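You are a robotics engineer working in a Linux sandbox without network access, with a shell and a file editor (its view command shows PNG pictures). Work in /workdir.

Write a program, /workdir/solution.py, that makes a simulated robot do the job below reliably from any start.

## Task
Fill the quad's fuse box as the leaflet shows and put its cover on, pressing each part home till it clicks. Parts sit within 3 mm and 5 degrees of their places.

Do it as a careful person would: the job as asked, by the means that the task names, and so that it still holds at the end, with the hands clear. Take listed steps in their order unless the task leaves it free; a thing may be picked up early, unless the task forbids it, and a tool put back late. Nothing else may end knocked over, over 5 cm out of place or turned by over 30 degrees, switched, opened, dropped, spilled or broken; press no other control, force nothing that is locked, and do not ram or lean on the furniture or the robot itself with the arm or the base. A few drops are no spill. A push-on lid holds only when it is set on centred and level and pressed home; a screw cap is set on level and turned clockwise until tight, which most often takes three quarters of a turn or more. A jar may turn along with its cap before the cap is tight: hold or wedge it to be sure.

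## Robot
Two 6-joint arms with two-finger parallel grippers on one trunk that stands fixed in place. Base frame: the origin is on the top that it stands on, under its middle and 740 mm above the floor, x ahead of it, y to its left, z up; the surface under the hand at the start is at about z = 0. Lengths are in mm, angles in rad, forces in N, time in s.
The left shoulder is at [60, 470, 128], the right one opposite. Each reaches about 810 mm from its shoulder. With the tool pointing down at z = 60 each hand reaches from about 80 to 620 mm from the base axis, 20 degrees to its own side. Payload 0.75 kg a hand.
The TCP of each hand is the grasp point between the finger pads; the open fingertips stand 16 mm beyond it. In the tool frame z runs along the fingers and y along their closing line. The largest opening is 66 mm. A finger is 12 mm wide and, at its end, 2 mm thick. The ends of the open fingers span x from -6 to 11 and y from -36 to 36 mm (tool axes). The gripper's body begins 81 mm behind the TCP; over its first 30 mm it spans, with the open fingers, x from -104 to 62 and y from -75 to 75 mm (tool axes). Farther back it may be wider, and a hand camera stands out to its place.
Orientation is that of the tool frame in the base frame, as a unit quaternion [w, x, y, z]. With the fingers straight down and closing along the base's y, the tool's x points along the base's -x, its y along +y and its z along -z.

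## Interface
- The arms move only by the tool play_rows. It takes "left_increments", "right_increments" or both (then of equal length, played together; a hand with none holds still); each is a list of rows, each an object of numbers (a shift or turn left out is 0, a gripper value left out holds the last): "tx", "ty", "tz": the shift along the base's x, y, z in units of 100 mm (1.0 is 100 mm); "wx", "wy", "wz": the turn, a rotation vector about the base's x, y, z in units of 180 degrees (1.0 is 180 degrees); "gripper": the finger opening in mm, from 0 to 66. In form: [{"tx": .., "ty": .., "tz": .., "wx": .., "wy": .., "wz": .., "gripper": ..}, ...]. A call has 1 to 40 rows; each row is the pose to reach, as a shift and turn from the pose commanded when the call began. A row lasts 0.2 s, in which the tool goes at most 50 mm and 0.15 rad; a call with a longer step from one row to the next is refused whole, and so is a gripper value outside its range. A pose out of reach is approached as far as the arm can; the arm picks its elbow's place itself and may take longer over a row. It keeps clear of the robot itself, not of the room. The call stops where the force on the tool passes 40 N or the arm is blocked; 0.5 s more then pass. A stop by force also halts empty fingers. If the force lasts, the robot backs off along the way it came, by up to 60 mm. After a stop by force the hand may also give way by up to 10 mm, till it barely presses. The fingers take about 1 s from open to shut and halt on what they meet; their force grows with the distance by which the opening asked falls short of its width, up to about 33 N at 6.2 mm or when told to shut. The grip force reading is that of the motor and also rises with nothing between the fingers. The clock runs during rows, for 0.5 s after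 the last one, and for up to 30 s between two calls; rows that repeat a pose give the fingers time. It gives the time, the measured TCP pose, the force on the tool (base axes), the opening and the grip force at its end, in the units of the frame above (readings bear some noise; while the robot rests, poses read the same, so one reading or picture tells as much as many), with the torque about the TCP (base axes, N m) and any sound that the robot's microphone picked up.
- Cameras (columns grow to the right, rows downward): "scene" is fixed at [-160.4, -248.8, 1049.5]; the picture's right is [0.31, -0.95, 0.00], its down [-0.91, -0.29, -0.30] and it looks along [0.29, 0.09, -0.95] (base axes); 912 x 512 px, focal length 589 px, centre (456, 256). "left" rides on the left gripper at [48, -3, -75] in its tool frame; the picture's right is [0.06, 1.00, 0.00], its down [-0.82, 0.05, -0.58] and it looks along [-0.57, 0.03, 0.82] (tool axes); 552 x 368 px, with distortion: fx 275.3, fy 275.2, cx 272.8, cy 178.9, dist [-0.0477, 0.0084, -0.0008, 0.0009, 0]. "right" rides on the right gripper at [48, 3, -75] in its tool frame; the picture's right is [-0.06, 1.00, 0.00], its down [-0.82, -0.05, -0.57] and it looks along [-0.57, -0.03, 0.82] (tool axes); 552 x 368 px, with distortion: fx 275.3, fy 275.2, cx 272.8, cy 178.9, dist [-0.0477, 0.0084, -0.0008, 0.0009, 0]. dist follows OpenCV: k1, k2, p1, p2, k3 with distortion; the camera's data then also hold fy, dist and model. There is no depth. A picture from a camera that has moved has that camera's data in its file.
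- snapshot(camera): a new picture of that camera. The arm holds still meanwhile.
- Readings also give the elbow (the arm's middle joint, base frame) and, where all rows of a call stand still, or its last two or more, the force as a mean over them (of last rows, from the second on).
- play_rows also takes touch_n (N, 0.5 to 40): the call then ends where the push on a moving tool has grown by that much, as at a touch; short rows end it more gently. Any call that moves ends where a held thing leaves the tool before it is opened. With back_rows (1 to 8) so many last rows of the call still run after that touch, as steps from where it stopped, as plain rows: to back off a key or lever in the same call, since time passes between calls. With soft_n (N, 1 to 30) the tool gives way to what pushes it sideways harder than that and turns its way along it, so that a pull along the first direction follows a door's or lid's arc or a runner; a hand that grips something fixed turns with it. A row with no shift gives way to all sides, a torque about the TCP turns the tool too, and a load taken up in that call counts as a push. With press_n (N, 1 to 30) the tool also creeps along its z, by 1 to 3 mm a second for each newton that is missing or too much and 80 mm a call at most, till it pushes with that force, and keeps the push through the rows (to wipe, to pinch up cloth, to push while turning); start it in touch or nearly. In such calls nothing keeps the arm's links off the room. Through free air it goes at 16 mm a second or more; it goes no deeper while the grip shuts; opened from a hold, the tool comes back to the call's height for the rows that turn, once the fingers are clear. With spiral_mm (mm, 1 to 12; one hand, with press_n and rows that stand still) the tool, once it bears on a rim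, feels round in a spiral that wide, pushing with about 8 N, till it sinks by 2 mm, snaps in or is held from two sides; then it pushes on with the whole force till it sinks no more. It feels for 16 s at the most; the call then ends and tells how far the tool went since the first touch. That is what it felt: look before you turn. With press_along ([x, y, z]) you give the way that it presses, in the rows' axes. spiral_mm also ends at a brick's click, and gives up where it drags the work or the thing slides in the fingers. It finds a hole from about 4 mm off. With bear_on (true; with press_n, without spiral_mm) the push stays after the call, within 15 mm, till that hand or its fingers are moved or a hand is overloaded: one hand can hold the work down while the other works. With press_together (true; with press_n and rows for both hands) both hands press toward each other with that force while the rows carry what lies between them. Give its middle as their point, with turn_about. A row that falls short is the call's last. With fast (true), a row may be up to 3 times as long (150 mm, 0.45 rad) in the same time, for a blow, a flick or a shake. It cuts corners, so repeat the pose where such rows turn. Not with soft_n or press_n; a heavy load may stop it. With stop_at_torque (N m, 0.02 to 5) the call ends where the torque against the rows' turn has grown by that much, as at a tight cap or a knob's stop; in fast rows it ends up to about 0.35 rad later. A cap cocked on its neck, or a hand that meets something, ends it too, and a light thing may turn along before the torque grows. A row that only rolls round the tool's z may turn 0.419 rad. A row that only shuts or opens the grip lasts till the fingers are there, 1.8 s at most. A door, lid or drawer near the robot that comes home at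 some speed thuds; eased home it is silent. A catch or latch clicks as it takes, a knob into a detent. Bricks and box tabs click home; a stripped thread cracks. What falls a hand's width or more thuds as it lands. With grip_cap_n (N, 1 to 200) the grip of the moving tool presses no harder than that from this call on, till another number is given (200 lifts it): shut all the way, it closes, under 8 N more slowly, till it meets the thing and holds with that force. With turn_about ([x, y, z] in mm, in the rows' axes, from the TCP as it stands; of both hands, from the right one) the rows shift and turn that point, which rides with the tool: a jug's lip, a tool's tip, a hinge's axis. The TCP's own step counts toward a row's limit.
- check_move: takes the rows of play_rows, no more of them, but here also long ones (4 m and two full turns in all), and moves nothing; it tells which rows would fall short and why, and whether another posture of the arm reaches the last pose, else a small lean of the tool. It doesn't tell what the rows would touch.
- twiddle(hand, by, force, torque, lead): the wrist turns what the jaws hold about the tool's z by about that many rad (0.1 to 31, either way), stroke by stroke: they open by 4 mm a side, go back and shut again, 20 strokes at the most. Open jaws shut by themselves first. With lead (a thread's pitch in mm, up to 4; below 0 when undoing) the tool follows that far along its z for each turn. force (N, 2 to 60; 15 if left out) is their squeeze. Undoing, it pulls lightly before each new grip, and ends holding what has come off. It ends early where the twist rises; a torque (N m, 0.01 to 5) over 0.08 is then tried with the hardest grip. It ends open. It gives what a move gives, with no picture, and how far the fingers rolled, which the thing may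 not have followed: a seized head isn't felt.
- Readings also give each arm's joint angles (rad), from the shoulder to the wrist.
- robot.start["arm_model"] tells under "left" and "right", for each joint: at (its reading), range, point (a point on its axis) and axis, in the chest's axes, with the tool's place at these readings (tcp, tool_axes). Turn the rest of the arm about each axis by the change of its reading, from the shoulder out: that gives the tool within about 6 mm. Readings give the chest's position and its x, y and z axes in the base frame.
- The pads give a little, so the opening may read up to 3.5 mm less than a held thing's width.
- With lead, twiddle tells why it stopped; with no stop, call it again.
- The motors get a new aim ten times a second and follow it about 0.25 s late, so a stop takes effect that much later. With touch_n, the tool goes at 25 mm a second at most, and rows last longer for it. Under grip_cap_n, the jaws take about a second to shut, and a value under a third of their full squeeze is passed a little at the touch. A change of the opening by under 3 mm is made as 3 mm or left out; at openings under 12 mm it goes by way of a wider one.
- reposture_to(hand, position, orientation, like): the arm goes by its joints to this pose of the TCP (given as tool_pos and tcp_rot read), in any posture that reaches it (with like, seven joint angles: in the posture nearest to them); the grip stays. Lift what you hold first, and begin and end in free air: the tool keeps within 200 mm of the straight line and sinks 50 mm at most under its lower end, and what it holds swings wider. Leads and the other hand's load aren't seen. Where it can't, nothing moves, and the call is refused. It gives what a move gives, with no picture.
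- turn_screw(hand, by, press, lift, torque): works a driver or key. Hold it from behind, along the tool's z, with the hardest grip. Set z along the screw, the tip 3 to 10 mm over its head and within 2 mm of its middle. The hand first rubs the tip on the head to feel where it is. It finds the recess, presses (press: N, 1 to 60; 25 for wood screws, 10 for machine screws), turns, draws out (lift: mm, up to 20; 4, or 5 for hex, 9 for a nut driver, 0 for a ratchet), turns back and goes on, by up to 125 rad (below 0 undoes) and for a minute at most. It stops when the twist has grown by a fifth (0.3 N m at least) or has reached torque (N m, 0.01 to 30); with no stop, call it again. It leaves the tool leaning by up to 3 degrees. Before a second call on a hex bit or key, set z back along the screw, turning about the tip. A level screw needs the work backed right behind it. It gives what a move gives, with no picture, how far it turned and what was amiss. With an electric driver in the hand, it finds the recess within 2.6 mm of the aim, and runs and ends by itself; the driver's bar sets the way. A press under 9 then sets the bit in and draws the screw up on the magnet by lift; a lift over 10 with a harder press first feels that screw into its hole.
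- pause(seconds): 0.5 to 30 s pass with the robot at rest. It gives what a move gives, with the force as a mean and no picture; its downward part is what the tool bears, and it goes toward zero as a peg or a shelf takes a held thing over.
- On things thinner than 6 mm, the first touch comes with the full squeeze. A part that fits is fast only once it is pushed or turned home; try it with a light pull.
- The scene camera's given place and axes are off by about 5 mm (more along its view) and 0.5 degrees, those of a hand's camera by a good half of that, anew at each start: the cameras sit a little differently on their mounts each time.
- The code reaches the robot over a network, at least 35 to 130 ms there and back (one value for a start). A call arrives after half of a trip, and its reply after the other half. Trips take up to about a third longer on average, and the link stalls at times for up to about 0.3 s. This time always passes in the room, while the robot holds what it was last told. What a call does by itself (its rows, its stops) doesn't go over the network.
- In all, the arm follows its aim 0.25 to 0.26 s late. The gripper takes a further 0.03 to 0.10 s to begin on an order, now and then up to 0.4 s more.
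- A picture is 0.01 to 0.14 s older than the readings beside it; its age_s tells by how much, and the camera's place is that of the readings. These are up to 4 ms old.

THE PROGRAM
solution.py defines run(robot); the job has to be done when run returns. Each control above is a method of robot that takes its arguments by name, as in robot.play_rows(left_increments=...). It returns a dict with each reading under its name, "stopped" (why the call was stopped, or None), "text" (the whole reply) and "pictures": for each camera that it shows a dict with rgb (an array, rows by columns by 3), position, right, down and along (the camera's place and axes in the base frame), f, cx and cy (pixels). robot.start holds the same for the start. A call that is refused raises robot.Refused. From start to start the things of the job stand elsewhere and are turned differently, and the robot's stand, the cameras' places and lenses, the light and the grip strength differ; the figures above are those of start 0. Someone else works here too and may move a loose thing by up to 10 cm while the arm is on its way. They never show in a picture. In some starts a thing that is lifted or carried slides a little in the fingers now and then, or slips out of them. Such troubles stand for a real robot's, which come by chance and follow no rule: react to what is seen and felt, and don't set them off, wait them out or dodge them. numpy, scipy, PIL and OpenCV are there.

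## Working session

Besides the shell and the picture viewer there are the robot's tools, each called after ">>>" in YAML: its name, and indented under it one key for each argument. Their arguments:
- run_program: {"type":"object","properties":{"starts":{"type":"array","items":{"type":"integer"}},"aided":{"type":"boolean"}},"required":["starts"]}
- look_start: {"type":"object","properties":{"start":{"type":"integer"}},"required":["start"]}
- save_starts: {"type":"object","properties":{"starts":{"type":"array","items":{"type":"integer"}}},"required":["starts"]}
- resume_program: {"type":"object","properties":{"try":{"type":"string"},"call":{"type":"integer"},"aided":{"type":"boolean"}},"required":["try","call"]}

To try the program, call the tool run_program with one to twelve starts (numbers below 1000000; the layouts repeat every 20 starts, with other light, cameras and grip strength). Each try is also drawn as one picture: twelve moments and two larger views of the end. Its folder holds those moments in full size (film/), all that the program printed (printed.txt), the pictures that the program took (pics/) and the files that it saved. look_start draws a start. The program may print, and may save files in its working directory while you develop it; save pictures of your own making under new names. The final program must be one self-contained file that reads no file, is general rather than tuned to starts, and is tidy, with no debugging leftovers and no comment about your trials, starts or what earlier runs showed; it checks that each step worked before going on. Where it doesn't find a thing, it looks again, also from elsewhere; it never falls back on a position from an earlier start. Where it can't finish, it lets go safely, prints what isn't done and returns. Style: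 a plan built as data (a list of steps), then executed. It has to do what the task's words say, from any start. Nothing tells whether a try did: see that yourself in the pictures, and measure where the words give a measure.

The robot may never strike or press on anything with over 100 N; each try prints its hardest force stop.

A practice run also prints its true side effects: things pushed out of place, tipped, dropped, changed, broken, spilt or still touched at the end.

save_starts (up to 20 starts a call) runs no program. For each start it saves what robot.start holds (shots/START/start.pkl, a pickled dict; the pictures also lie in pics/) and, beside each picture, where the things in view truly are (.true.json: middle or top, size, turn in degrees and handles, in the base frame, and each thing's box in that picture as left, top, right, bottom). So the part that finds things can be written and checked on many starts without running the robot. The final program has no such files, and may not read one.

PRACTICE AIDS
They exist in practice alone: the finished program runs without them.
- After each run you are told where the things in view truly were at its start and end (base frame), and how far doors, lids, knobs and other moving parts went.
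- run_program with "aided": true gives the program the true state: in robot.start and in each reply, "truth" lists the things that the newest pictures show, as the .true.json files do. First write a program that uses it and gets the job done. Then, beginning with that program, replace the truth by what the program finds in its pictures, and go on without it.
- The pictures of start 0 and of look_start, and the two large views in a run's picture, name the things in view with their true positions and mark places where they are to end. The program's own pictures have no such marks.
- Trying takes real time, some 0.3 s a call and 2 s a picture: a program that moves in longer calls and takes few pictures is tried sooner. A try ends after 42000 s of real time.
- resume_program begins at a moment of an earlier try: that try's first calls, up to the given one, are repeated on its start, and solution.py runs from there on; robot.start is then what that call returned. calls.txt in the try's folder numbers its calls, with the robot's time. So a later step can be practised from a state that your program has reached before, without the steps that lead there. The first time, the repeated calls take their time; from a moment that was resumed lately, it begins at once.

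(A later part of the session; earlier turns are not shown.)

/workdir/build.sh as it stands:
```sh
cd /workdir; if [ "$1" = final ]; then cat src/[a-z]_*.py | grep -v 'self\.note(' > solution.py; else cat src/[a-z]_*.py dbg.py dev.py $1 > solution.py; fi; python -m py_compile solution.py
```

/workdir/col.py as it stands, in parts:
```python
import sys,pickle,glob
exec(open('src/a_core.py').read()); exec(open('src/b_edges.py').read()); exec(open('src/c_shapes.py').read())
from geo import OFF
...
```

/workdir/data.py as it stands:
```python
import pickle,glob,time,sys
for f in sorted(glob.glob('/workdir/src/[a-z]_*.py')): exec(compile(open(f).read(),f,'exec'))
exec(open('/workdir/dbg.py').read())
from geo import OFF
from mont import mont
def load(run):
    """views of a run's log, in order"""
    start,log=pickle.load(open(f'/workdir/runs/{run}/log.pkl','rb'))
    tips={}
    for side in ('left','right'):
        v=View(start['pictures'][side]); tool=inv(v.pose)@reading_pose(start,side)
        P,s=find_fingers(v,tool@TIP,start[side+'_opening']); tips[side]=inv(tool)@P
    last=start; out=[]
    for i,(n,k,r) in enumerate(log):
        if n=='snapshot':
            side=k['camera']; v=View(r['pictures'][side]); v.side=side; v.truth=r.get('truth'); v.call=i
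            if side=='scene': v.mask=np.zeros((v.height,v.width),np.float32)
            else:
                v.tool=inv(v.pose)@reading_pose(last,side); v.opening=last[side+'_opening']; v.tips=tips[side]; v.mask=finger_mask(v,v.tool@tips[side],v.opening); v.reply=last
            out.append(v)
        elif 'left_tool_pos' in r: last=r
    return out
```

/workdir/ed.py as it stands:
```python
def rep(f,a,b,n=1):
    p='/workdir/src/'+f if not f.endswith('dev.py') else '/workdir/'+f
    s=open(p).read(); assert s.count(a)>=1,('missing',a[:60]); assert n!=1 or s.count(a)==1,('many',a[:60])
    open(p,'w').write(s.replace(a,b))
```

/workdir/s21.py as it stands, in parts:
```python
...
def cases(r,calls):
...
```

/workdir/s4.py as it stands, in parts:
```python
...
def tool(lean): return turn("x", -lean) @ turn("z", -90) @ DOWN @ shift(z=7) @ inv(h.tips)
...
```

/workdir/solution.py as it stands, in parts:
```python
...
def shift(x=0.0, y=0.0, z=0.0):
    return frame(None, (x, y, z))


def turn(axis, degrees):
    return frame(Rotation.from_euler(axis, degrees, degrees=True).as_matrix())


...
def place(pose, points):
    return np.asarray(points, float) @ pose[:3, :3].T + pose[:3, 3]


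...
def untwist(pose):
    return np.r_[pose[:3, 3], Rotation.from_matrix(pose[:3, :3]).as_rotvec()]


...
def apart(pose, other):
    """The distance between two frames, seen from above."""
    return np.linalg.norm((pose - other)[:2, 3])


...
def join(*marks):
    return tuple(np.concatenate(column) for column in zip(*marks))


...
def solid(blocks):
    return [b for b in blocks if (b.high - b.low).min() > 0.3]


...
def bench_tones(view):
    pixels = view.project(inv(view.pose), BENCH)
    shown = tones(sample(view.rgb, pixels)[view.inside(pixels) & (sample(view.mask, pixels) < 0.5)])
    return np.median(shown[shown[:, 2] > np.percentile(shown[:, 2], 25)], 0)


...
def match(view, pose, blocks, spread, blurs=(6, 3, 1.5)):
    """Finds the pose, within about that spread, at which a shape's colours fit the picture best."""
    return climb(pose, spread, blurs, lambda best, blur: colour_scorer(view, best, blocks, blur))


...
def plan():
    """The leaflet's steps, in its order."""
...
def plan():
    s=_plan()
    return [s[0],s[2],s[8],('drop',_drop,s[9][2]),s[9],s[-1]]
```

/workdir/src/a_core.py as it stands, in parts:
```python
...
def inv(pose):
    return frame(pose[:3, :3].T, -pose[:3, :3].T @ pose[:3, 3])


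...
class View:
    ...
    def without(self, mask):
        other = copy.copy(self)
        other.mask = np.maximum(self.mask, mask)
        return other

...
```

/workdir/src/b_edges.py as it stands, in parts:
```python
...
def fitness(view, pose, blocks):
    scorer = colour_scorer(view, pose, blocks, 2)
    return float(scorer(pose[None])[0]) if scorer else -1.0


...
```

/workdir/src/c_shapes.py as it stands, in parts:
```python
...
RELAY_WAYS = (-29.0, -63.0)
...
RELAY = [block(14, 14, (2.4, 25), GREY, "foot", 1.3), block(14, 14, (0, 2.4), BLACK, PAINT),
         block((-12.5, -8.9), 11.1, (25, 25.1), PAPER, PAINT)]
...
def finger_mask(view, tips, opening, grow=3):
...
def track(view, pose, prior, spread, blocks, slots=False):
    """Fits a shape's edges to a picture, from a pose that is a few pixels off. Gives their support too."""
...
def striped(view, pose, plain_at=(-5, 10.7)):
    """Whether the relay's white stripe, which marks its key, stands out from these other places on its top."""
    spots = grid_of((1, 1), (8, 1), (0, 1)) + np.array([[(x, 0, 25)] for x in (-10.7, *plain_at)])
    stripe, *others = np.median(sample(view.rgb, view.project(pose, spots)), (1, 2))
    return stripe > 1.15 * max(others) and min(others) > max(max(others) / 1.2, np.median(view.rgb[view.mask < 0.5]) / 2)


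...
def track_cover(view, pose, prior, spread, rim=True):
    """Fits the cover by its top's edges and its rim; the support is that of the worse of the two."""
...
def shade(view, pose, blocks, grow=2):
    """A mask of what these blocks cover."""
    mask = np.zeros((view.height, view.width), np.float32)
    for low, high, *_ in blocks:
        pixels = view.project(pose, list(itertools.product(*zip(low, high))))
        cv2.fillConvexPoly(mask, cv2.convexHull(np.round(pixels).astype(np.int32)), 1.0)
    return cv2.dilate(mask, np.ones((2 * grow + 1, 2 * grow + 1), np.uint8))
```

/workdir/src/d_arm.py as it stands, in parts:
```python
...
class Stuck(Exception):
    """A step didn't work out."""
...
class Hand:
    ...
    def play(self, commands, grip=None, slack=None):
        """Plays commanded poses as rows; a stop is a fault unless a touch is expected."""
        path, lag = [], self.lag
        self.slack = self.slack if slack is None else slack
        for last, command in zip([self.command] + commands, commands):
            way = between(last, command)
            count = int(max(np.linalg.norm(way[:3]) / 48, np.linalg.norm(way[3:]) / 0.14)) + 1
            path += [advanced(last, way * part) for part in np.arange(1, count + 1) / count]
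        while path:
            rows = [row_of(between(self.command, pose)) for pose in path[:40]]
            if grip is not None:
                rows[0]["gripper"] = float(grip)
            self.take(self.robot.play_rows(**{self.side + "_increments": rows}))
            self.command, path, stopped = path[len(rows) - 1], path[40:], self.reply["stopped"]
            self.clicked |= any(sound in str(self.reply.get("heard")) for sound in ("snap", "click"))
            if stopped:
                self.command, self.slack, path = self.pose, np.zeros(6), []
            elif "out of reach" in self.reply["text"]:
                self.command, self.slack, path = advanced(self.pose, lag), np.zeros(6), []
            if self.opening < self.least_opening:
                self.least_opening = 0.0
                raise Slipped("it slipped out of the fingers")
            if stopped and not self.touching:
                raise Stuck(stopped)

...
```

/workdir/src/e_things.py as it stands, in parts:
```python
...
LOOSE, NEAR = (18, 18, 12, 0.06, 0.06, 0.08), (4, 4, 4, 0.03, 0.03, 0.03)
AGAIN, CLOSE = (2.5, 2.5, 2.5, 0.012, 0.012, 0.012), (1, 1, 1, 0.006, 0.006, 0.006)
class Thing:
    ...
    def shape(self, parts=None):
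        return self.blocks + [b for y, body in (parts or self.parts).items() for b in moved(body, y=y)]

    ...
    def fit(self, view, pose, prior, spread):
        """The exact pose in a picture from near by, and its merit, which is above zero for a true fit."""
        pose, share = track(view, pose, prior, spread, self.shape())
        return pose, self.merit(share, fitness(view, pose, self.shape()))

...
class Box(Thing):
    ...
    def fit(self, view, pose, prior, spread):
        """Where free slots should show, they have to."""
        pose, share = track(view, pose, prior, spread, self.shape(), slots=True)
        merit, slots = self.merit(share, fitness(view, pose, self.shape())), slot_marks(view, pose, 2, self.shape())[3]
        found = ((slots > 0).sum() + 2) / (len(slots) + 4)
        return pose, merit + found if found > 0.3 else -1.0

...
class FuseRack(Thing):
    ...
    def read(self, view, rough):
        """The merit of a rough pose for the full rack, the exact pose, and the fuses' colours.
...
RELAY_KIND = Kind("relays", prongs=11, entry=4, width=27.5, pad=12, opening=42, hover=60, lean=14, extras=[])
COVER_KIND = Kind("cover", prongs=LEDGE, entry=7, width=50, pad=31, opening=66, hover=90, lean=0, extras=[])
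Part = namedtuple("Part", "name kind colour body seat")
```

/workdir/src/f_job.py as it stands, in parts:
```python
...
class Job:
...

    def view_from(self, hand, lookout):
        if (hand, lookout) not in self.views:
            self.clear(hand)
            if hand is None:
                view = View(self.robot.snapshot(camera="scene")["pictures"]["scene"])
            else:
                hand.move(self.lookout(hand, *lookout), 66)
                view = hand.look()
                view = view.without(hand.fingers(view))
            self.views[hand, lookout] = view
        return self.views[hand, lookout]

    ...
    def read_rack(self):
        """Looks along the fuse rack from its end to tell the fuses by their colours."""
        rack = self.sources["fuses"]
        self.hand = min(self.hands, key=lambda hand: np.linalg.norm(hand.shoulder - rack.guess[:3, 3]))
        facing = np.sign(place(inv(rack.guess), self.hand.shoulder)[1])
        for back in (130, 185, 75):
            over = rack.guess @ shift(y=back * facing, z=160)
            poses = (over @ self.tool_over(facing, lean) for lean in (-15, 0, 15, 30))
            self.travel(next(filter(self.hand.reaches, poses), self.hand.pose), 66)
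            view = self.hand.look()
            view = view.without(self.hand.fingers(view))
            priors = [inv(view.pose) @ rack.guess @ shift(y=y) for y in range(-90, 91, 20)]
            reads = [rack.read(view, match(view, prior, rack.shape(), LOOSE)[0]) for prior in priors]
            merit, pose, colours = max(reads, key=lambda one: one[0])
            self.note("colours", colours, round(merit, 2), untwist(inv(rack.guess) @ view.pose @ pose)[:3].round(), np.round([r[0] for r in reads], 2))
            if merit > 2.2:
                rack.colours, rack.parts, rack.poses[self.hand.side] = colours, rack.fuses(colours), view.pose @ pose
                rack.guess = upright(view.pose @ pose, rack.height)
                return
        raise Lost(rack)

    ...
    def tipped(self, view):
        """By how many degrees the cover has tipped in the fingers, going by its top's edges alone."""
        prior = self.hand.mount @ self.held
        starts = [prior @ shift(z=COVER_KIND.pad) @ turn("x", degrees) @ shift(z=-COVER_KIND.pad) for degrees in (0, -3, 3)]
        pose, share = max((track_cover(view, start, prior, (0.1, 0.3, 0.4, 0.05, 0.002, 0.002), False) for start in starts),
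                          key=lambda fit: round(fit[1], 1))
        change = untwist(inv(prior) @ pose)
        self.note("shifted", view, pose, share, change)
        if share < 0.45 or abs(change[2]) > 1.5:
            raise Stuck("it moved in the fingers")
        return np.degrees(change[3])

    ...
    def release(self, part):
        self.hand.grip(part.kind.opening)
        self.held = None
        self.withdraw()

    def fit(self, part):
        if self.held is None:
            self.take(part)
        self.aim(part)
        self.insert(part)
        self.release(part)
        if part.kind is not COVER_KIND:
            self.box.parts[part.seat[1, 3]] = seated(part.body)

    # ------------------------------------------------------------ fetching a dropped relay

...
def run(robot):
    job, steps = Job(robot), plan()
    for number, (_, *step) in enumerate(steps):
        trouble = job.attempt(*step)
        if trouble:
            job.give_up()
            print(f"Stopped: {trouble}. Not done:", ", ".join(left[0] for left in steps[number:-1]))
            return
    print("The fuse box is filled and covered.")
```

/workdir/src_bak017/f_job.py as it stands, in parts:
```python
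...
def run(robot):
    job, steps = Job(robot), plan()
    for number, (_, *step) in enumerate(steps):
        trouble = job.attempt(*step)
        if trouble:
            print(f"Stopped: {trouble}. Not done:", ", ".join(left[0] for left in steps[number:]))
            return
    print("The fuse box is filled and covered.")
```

View /workdir/v/a.png

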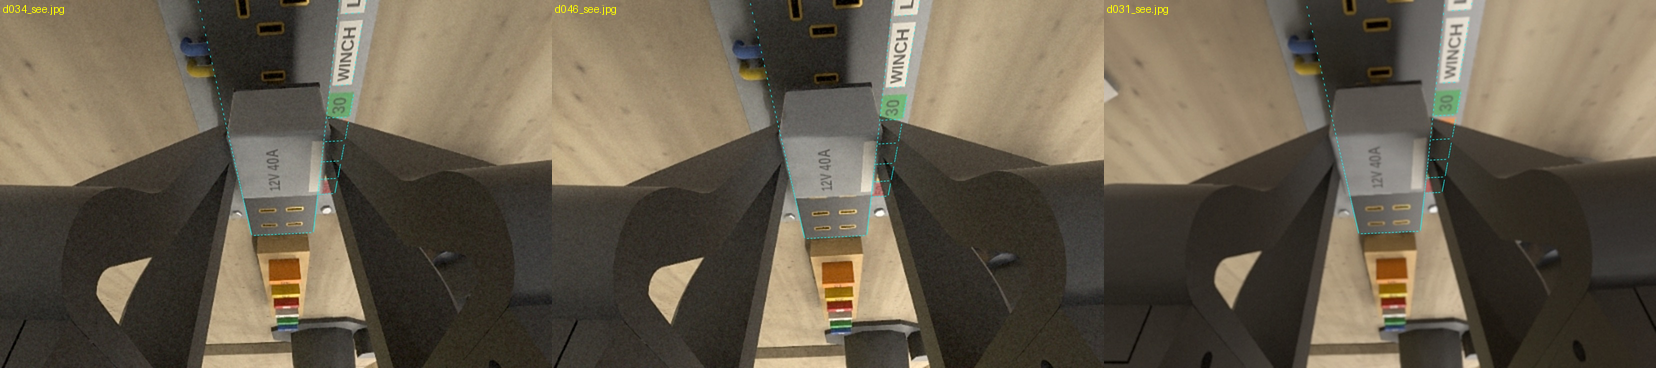

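```bash
cd /workdir && cat > s22.py <<'EOF'
exec(open('s21.py').read().split("if __name__")[0])
for r in sys.argv[1:]:
    out=[]
    for n,f,v,box in cases(r,None):
        p=inv(v.pose)@n[3]; v=v.without(v.mask*0+finger_mask(v,v.tool@v.tips,v.opening)) if hasattr(v,'tool') else v
        vs=[w for w in [v]][0]
        sh=track(v,p,p,CLOSE,box.shape(),True)[1]; out.append((round(fitness(v,p,box.shape()),2),round(sh,2),n[0],f[2][:3]))
    print(r,sorted(out)[:3],sorted(out,key=lambda o:o[1])[:2],flush=True)
EOF
time python s22.py 036_start1126 033_start1066 033_start1060 033_start1072 033_start1067 034_start1086
```

```text
036_start1126 [(0.51, 0.94, 34, 'win'), (0.51, 0.94, 34, 'win'), (0.53, 0.96, 46, 'win')] [(0.55, 0.9, 58, 'win'), (0.69, 0.91, 443, 'lam')]
033_start1066 [(0.74, 0.96, 216, 'ora'), (0.77, 0.95, 152, 'gre'), (0.77, 0.95, 211, 'ora')] [(0.88, 0.77, 396, 'lam'), (0.9, 0.77, 400, 'lam')]
033_start1060 [(0.75, 1.0, 317, 'win'), (0.77, 1.0, 153, 'gre'), (0.78, 0.9, 95, 'red')] [(0.9, 0.8, 389, 'lam'), (0.85, 0.81, 263, 'blu')]
033_start1072 [(0.71, 0.93, 39, 'yel'), (0.74, 0.96, 97, 'red'), (0.74, 0.96, 102, 'red')] [(0.8, 0.86, 160, 'gre'), (0.86, 0.87, 382, 'lam')]
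033_start1067 [(0.75, 0.85, 35, 'yel'), (0.77, 0.85, 31, 'yel'), (0.78, 0.9, 297, 'win')] [(0.88, 0.75, 371, 'lam'), (0.88, 0.77, 303, 'win')]
034_start1086 [(0.78, 0.81, 83, 'red'), (0.8, 0.82, 33, 'yel'), (0.8, 0.99, 142, 'gre')] [(0.82, 0.76, 192, 'ora'), (0.85, 0.76, 242, 'blu')]
real	1m11.602s
user	1m23.431s
sys	0m0.573s
```

```bash
cd /workdir && python - <<'EOF'
s=open('src/a_core.py').read()
if not s.startswith('"""'):
    s='''"""Fills the quad's fuse box as its leaflet shows and puts the cover on.

The things are found by fitting models of their shapes to the cameras' pictures. Each part is
steered to its seat by the hand's camera, felt into it and pressed till it clicks. The steps are
listed in plan(); lengths are in mm, and poses are 4 x 4 frames.
"""
'''+s
    open('src/a_core.py','w').write(s)
EOF
sh build.sh final; cat > lint.py <<'EOF'
import ast,re,collections
src=open('solution.py').read(); tree=ast.parse(src)
words=collections.Counter(re.findall(r'[A-Za-z_]\w*',src))
for n in ast.walk(tree):
    if isinstance(n,(ast.FunctionDef,ast.ClassDef)) and words[n.name]<2 and not n.name.startswith('__'): print('unused def',n.name)
    if isinstance(n,ast.FunctionDef):
        st={x.id for x in ast.walk(n) if isinstance(x,ast.Name) and isinstance(x.ctx,ast.Store)}|{a.arg for a in n.args.args}
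        ld={x.id for x in ast.walk(n) if isinstance(x,ast.Name) and isinstance(x.ctx,ast.Load)}
        u=st-ld-{'_','self'}
        if u: print('unused local',n.name,u)
for n in tree.body:
    if isinstance(n,ast.Assign):
        for x in ast.walk(n.targets[0]):
            if isinstance(x,ast.Name) and words[x.id]<2: print('unused const',x.id)
for a in set(re.findall(r'self\.(\w+)',src)):
    if len(re.findall(r'\.'+a+r'\b',src))<2 and words[a]<2: print('attr',a)
for i,l in enumerate(src.split('\n'),1):
    if len(l)>120: print(i,len(l),l.strip()[:150])
print(len(src.split('\n')),'lines', [w for w in ('open(','note','pickle','truth','print(') if w in src], src.count('print('))
EOF
python lint.py
```

```text
unused def run
unused local confirm {'view', 'pose'}
unused local place_of {'part'}
unused local place_of {'part'}
714 121 return stripe > 1.15 * max(others) and min(others) > max(max(others) / 1.2, np.median(view.rgb[view.mask < 0.5]) / 2)
741 127 fits = [(merit, rest, fine) for fine, merit in fits if merit > -0.1 and (not rest.standing or striped(view, fine))]
1032 126 return [match(view, prior @ shift(y=y), self.shape(), spread)[0] for y in ((0, -35, 35) if spread is LOOSE else (0,))]
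1121 121 self.rest, self.view, self.wood = rest, view.without(shade(view, pose, solid(rest.blocks), 3)), bench_tones(view)
1253 122 others = [other for other in (self.box, *self.sources.values()) if other is not thing and other.guess is not None]
1301 130 pose, merit = max(fits, key=lambda fit: fit[1] - min(0.25, 0.01 * np.sum((untwist(inv(prior) @ fit[0]) / wide) ** 2)))
1481 124 starts = [prior @ shift(z=COVER_KIND.pad) @ turn("x", degrees) @ shift(z=-COVER_KIND.pad) for degrees in (0, -3, 3)]
1482 124 pose, share = max((track_cover(view, start, prior, (0.1, 0.3, 0.4, 0.05, 0.002, 0.002), False) for start in starts),
1615 129 spots = [spot for spot in spots if 200 < np.linalg.norm(place(spot @ tools[0], (0, 0, -200)) - self.hand.shoulder) < 565]
1645 125 stations = ((rack, 0, 0), (box, 0, 0), (middle, 0, 0), (middle, 0, 95), (rack, 0, 95), (rack, 70, 0), (rack, -70, 0))
1684 122 """The things near a dropped relay: the pose of each, if possible from the same picture, and its taller blocks."""
1715 126 self.hand = hand = min(self.hands, key=lambda one: np.linalg.norm(one.shoulder - self.sources["relays"].guess[:3, 3]))
1800 124 relays = [Part(name + " relay", RELAY_KIND, None, RELAY, shift(y=y)) for name, y in zip(("winch", "lamps"), RELAY_WAYS)]
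1804 126 + [("find the cover", Job.find, "cover"), ("fit the cover", Job.fit, cover), ("take the hands clear", Job.clear)])
1816 lines ['print('] 2
```

```bash
cd /workdir && cat > /tmp/e.py <<'EOF'
from ed import rep
rep('c_shapes.py', """    return stripe > 1.15 * max(others) and min(others) > max(max(others) / 1.2, np.median(view.rgb[view.mask < 0.5]) / 2)
""", """    even = min(others) > max(max(others) / 1.2, np.median(view.rgb[view.mask < 0.5]) / 2)
    return even and stripe > 1.15 * max(others)
""")
rep('c_shapes.py', """            fits = [(merit, rest, fine) for fine, merit in fits if merit > -0.1 and (not rest.standing or striped(view, fine))]
""", """            fits = [(merit, rest, fine) for fine, merit in fits
                    if merit > -0.1 and (not rest.standing or striped(view, fine))]
""")
rep('e_things.py', """        return [match(view, prior @ shift(y=y), self.shape(), spread)[0] for y in ((0, -35, 35) if spread is LOOSE else (0,))]
""", """        offsets = (0, -35, 35) if spread is LOOSE else (0,)
        return [match(view, prior @ shift(y=y), self.shape(), spread)[0] for y in offsets]
""")
rep('e_things.py', """        self.rest, self.view, self.wood = rest, view.without(shade(view, pose, solid(rest.blocks), 3)), bench_tones(view)
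""", """        self.rest, self.wood = rest, bench_tones(view)
        self.view = view.without(shade(view, pose, solid(rest.blocks), 3))
""")
rep('f_job.py', """        others = [other for other in (self.box, *self.sources.values()) if other is not thing and other.guess is not None]
""", """        others = [other for other in self.located() if other is not thing]
""")
rep('f_job.py', """    def view_from(self, hand, lookout):""", """    def located(self):
        return [thing for thing in (self.box, *self.sources.values()) if thing.guess is not None]

    def nearest_hand(self, thing):
        return min(self.hands, key=lambda hand: np.linalg.norm(hand.shoulder - thing.guess[:3, 3]))

    def view_from(self, hand, lookout):""")
rep('f_job.py', """        self.hand = min(self.hands, key=lambda hand: np.linalg.norm(hand.shoulder - rack.guess[:3, 3]))
""", """        self.hand = self.nearest_hand(rack)
""")
rep('f_job.py', """        self.hand = hand = min(self.hands, key=lambda one: np.linalg.norm(one.shoulder - self.sources["relays"].guess[:3, 3]))
""", """        self.hand = hand = self.nearest_hand(self.sources["relays"])
""")
rep('f_job.py', """            pose, merit = max(fits, key=lambda fit: fit[1] - min(0.25, 0.01 * np.sum((untwist(inv(prior) @ fit[0]) / wide) ** 2)))
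""", """            strains = [min(0.25, 0.01 * np.sum((untwist(inv(prior) @ pose) / wide) ** 2)) for pose, _ in fits]
            pose, merit = fits[np.argmax([merit - strain for (_, merit), strain in zip(fits, strains)])]
""")
rep('f_job.py', """        prior = self.hand.mount @ self.held
        starts = [prior @ shift(z=COVER_KIND.pad) @ turn("x", degrees) @ shift(z=-COVER_KIND.pad) for degrees in (0, -3, 3)]
        pose, share = max((track_cover(view, start, prior, (0.1, 0.3, 0.4, 0.05, 0.002, 0.002), False) for start in starts),
                          key=lambda fit: round(fit[1], 1))
""", """        prior, pads = self.hand.mount @ self.held, shift(z=COVER_KIND.pad)
        starts = [prior @ pads @ turn("x", degrees) @ inv(pads) for degrees in (0, -3, 3)]
        fits = [track_cover(view, start, prior, (0.1, 0.3, 0.4, 0.05, 0.002, 0.002), False) for start in starts]
        pose, share = max(fits, key=lambda fit: round(fit[1], 1))
""")
rep('f_job.py', """        spots = [spot for spot in spots if 200 < np.linalg.norm(place(spot @ tools[0], (0, 0, -200)) - self.hand.shoulder) < 565]
""", """        wrist = place(tools[0], (0, 0, -200))
        spots = [spot for spot in spots if 200 < np.linalg.norm(place(spot, wrist) - self.hand.shoulder) < 565]
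""")
rep('f_job.py', """        stations = ((rack, 0, 0), (box, 0, 0), (middle, 0, 0), (middle, 0, 95), (rack, 0, 95), (rack, 70, 0), (rack, -70, 0))
""", """        stations = ((rack, 0, 0), (box, 0, 0), (middle, 0, 0), (middle, 0, 95),
                    (rack, 0, 95), (rack, 70, 0), (rack, -70, 0))
""")
rep('f_job.py', '''        """The things near a dropped relay: the pose of each, if possible from the same picture, and its taller blocks."""
        for known in (self.box, *self.sources.values()):
            if known.guess is not None and apart(known.guess, stray.guess) < 160:
''', '''        """The things near a dropped relay: each one's pose, if possible from the same picture, and tall blocks."""
        for known in self.located():
            if apart(known.guess, stray.guess) < 160:
''')
rep('f_job.py', """    relays = [Part(name + " relay", RELAY_KIND, None, RELAY, shift(y=y)) for name, y in zip(("winch", "lamps"), RELAY_WAYS)]
""", """    relays = [Part(name + " relay", RELAY_KIND, None, RELAY, shift(y=y))
              for name, y in zip(("winch", "lamps"), RELAY_WAYS)]
""")
rep('f_job.py', """            + [("find the cover", Job.find, "cover"), ("fit the cover", Job.fit, cover), ("take the hands clear", Job.clear)])
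""", """            + [("find the cover", Job.find, "cover"), ("fit the cover", Job.fit, cover),
               ("take the hands clear", Job.clear)])
""")
rep('d_arm.py', """            self.clicked |= any(sound in str(self.reply.get("heard")) for sound in ("snap", "click"))
""", """            heard = str(self.reply.get("heard"))  # A part snaps into its seat and pops out of it.
            self.clicked = (self.clicked or "snap" in heard or "click" in heard) and "pop" not in heard
""")
rep('f_job.py', """        self.release(part)
        if part.kind is not COVER_KIND:
            self.box.parts""", """        self.release(part)
        if not self.hand.clicked:
            raise Stuck("it came loose again")
        if part.kind is not COVER_KIND:
            self.box.parts""")
rep('f_job.py', """", ".join(left[0] for left in steps[number:-1]))""", """", ".join(left[0] for left in steps[number:]))""")
EOF
PYTHONPATH=. python /tmp/e.py && sh build.sh final && python lint.py; grep -h 'HEARD' runs/03*/printed.txt | awk '{$1="";print}' | sort | uniq -c; tail -32 solution.py
```

```text
unused def run
unused local confirm {'pose', 'view'}
unused local place_of {'part'}
unused local place_of {'part'}
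1834 lines ['print('] 2
      8  HEARD pop
      2  HEARD thud
        with contextlib.suppress(*self.troubles):
            if self.held is not None and self.hand.least_opening:
                self.set_down(self.over_seat(self.back, self.back.kind.prongs))
        with contextlib.suppress(*self.troubles):
            self.clear()

    def find(self, name):
        self.survey(self.sources.get(name, self.box))


def plan():
    """The leaflet's steps, in its order."""
    fuses = [Part(name + " fuse", FUSE_KIND, name, fuse(COLOURS[name]), shift(y=FUSE_WAYS[name]))
             for name in ("yellow", "red", "green", "orange", "blue")]
    relays = [Part(name + " relay", RELAY_KIND, None, RELAY, shift(y=y))
              for name, y in zip(("winch", "lamps"), RELAY_WAYS)]
    cover = Part("cover", COVER_KIND, None, COVER, shift(z=-LEDGE))
    return ([("find the " + name, Job.find, name) for name in ("box", "fuses", "relays")]
            + [("fit the " + part.name, Job.fit, part) for part in fuses + relays]
            + [("find the cover", Job.find, "cover"), ("fit the cover", Job.fit, cover),
               ("take the hands clear", Job.clear)])


def run(robot):
    job, steps = Job(robot), plan()
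    for number, (_, *step) in enumerate(steps):
        trouble = job.attempt(*step)
        if trouble:
            job.give_up()
            print(f"Stopped: {trouble}. Not done:", ", ".join(left[0] for left in steps[number:]))
            return
    print("The fuse box is filled and covered.")
```

```bash
cd /workdir && grep -h -A1 'HEARD pop' runs/0[23]*/printed.txt | grep -v 'HEARD\|^--' | awk '{$1="";print}' | sort | uniq -c; cat > /tmp/e.py <<'EOF'
from ed import rep
rep('f_job.py', """            print(f"Stopped: {trouble}. Not done:", ", ".join(left[0] for left in steps[number:]))
""", """            print(f"Stopped: {trouble}. Not done:", ", ".join(left[0] for left in steps[number:-1] or steps[-1:]))
""")
EOF
PYTHONPATH=. python /tmp/e.py && sh build.sh final && python lint.py | tail -1 && cp solution.py final_037.py
```

```text
     14  FAULT it sat crooked
      1  FAULT it slipped out of the fingers
      1  fuse box is filled and covered.
      1  fuse crooked 0.0
      1  fuse crooked 0.1
      1  fuse crooked 2.5
      1  relay crooked 0.1
      1  relay crooked 0.3
      1  relay crooked 1.8
      1  relay crooked 3.9
1834 lines ['print('] 2
```

```bash
cd /workdir && cmp solution.py final_037.py && echo same && wc -l solution.py && python lint.py && python -c "import ast;ast.parse(open('solution.py').read())" && ls runs | tail -5
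```

```text
same
1833 solution.py
unused def run
unused local confirm {'pose', 'view'}
unused local place_of {'part'}
unused local place_of {'part'}
1834 lines ['print('] 2
036_start1121
036_start1123
036_start1126
036_start1133
036_start1134
```

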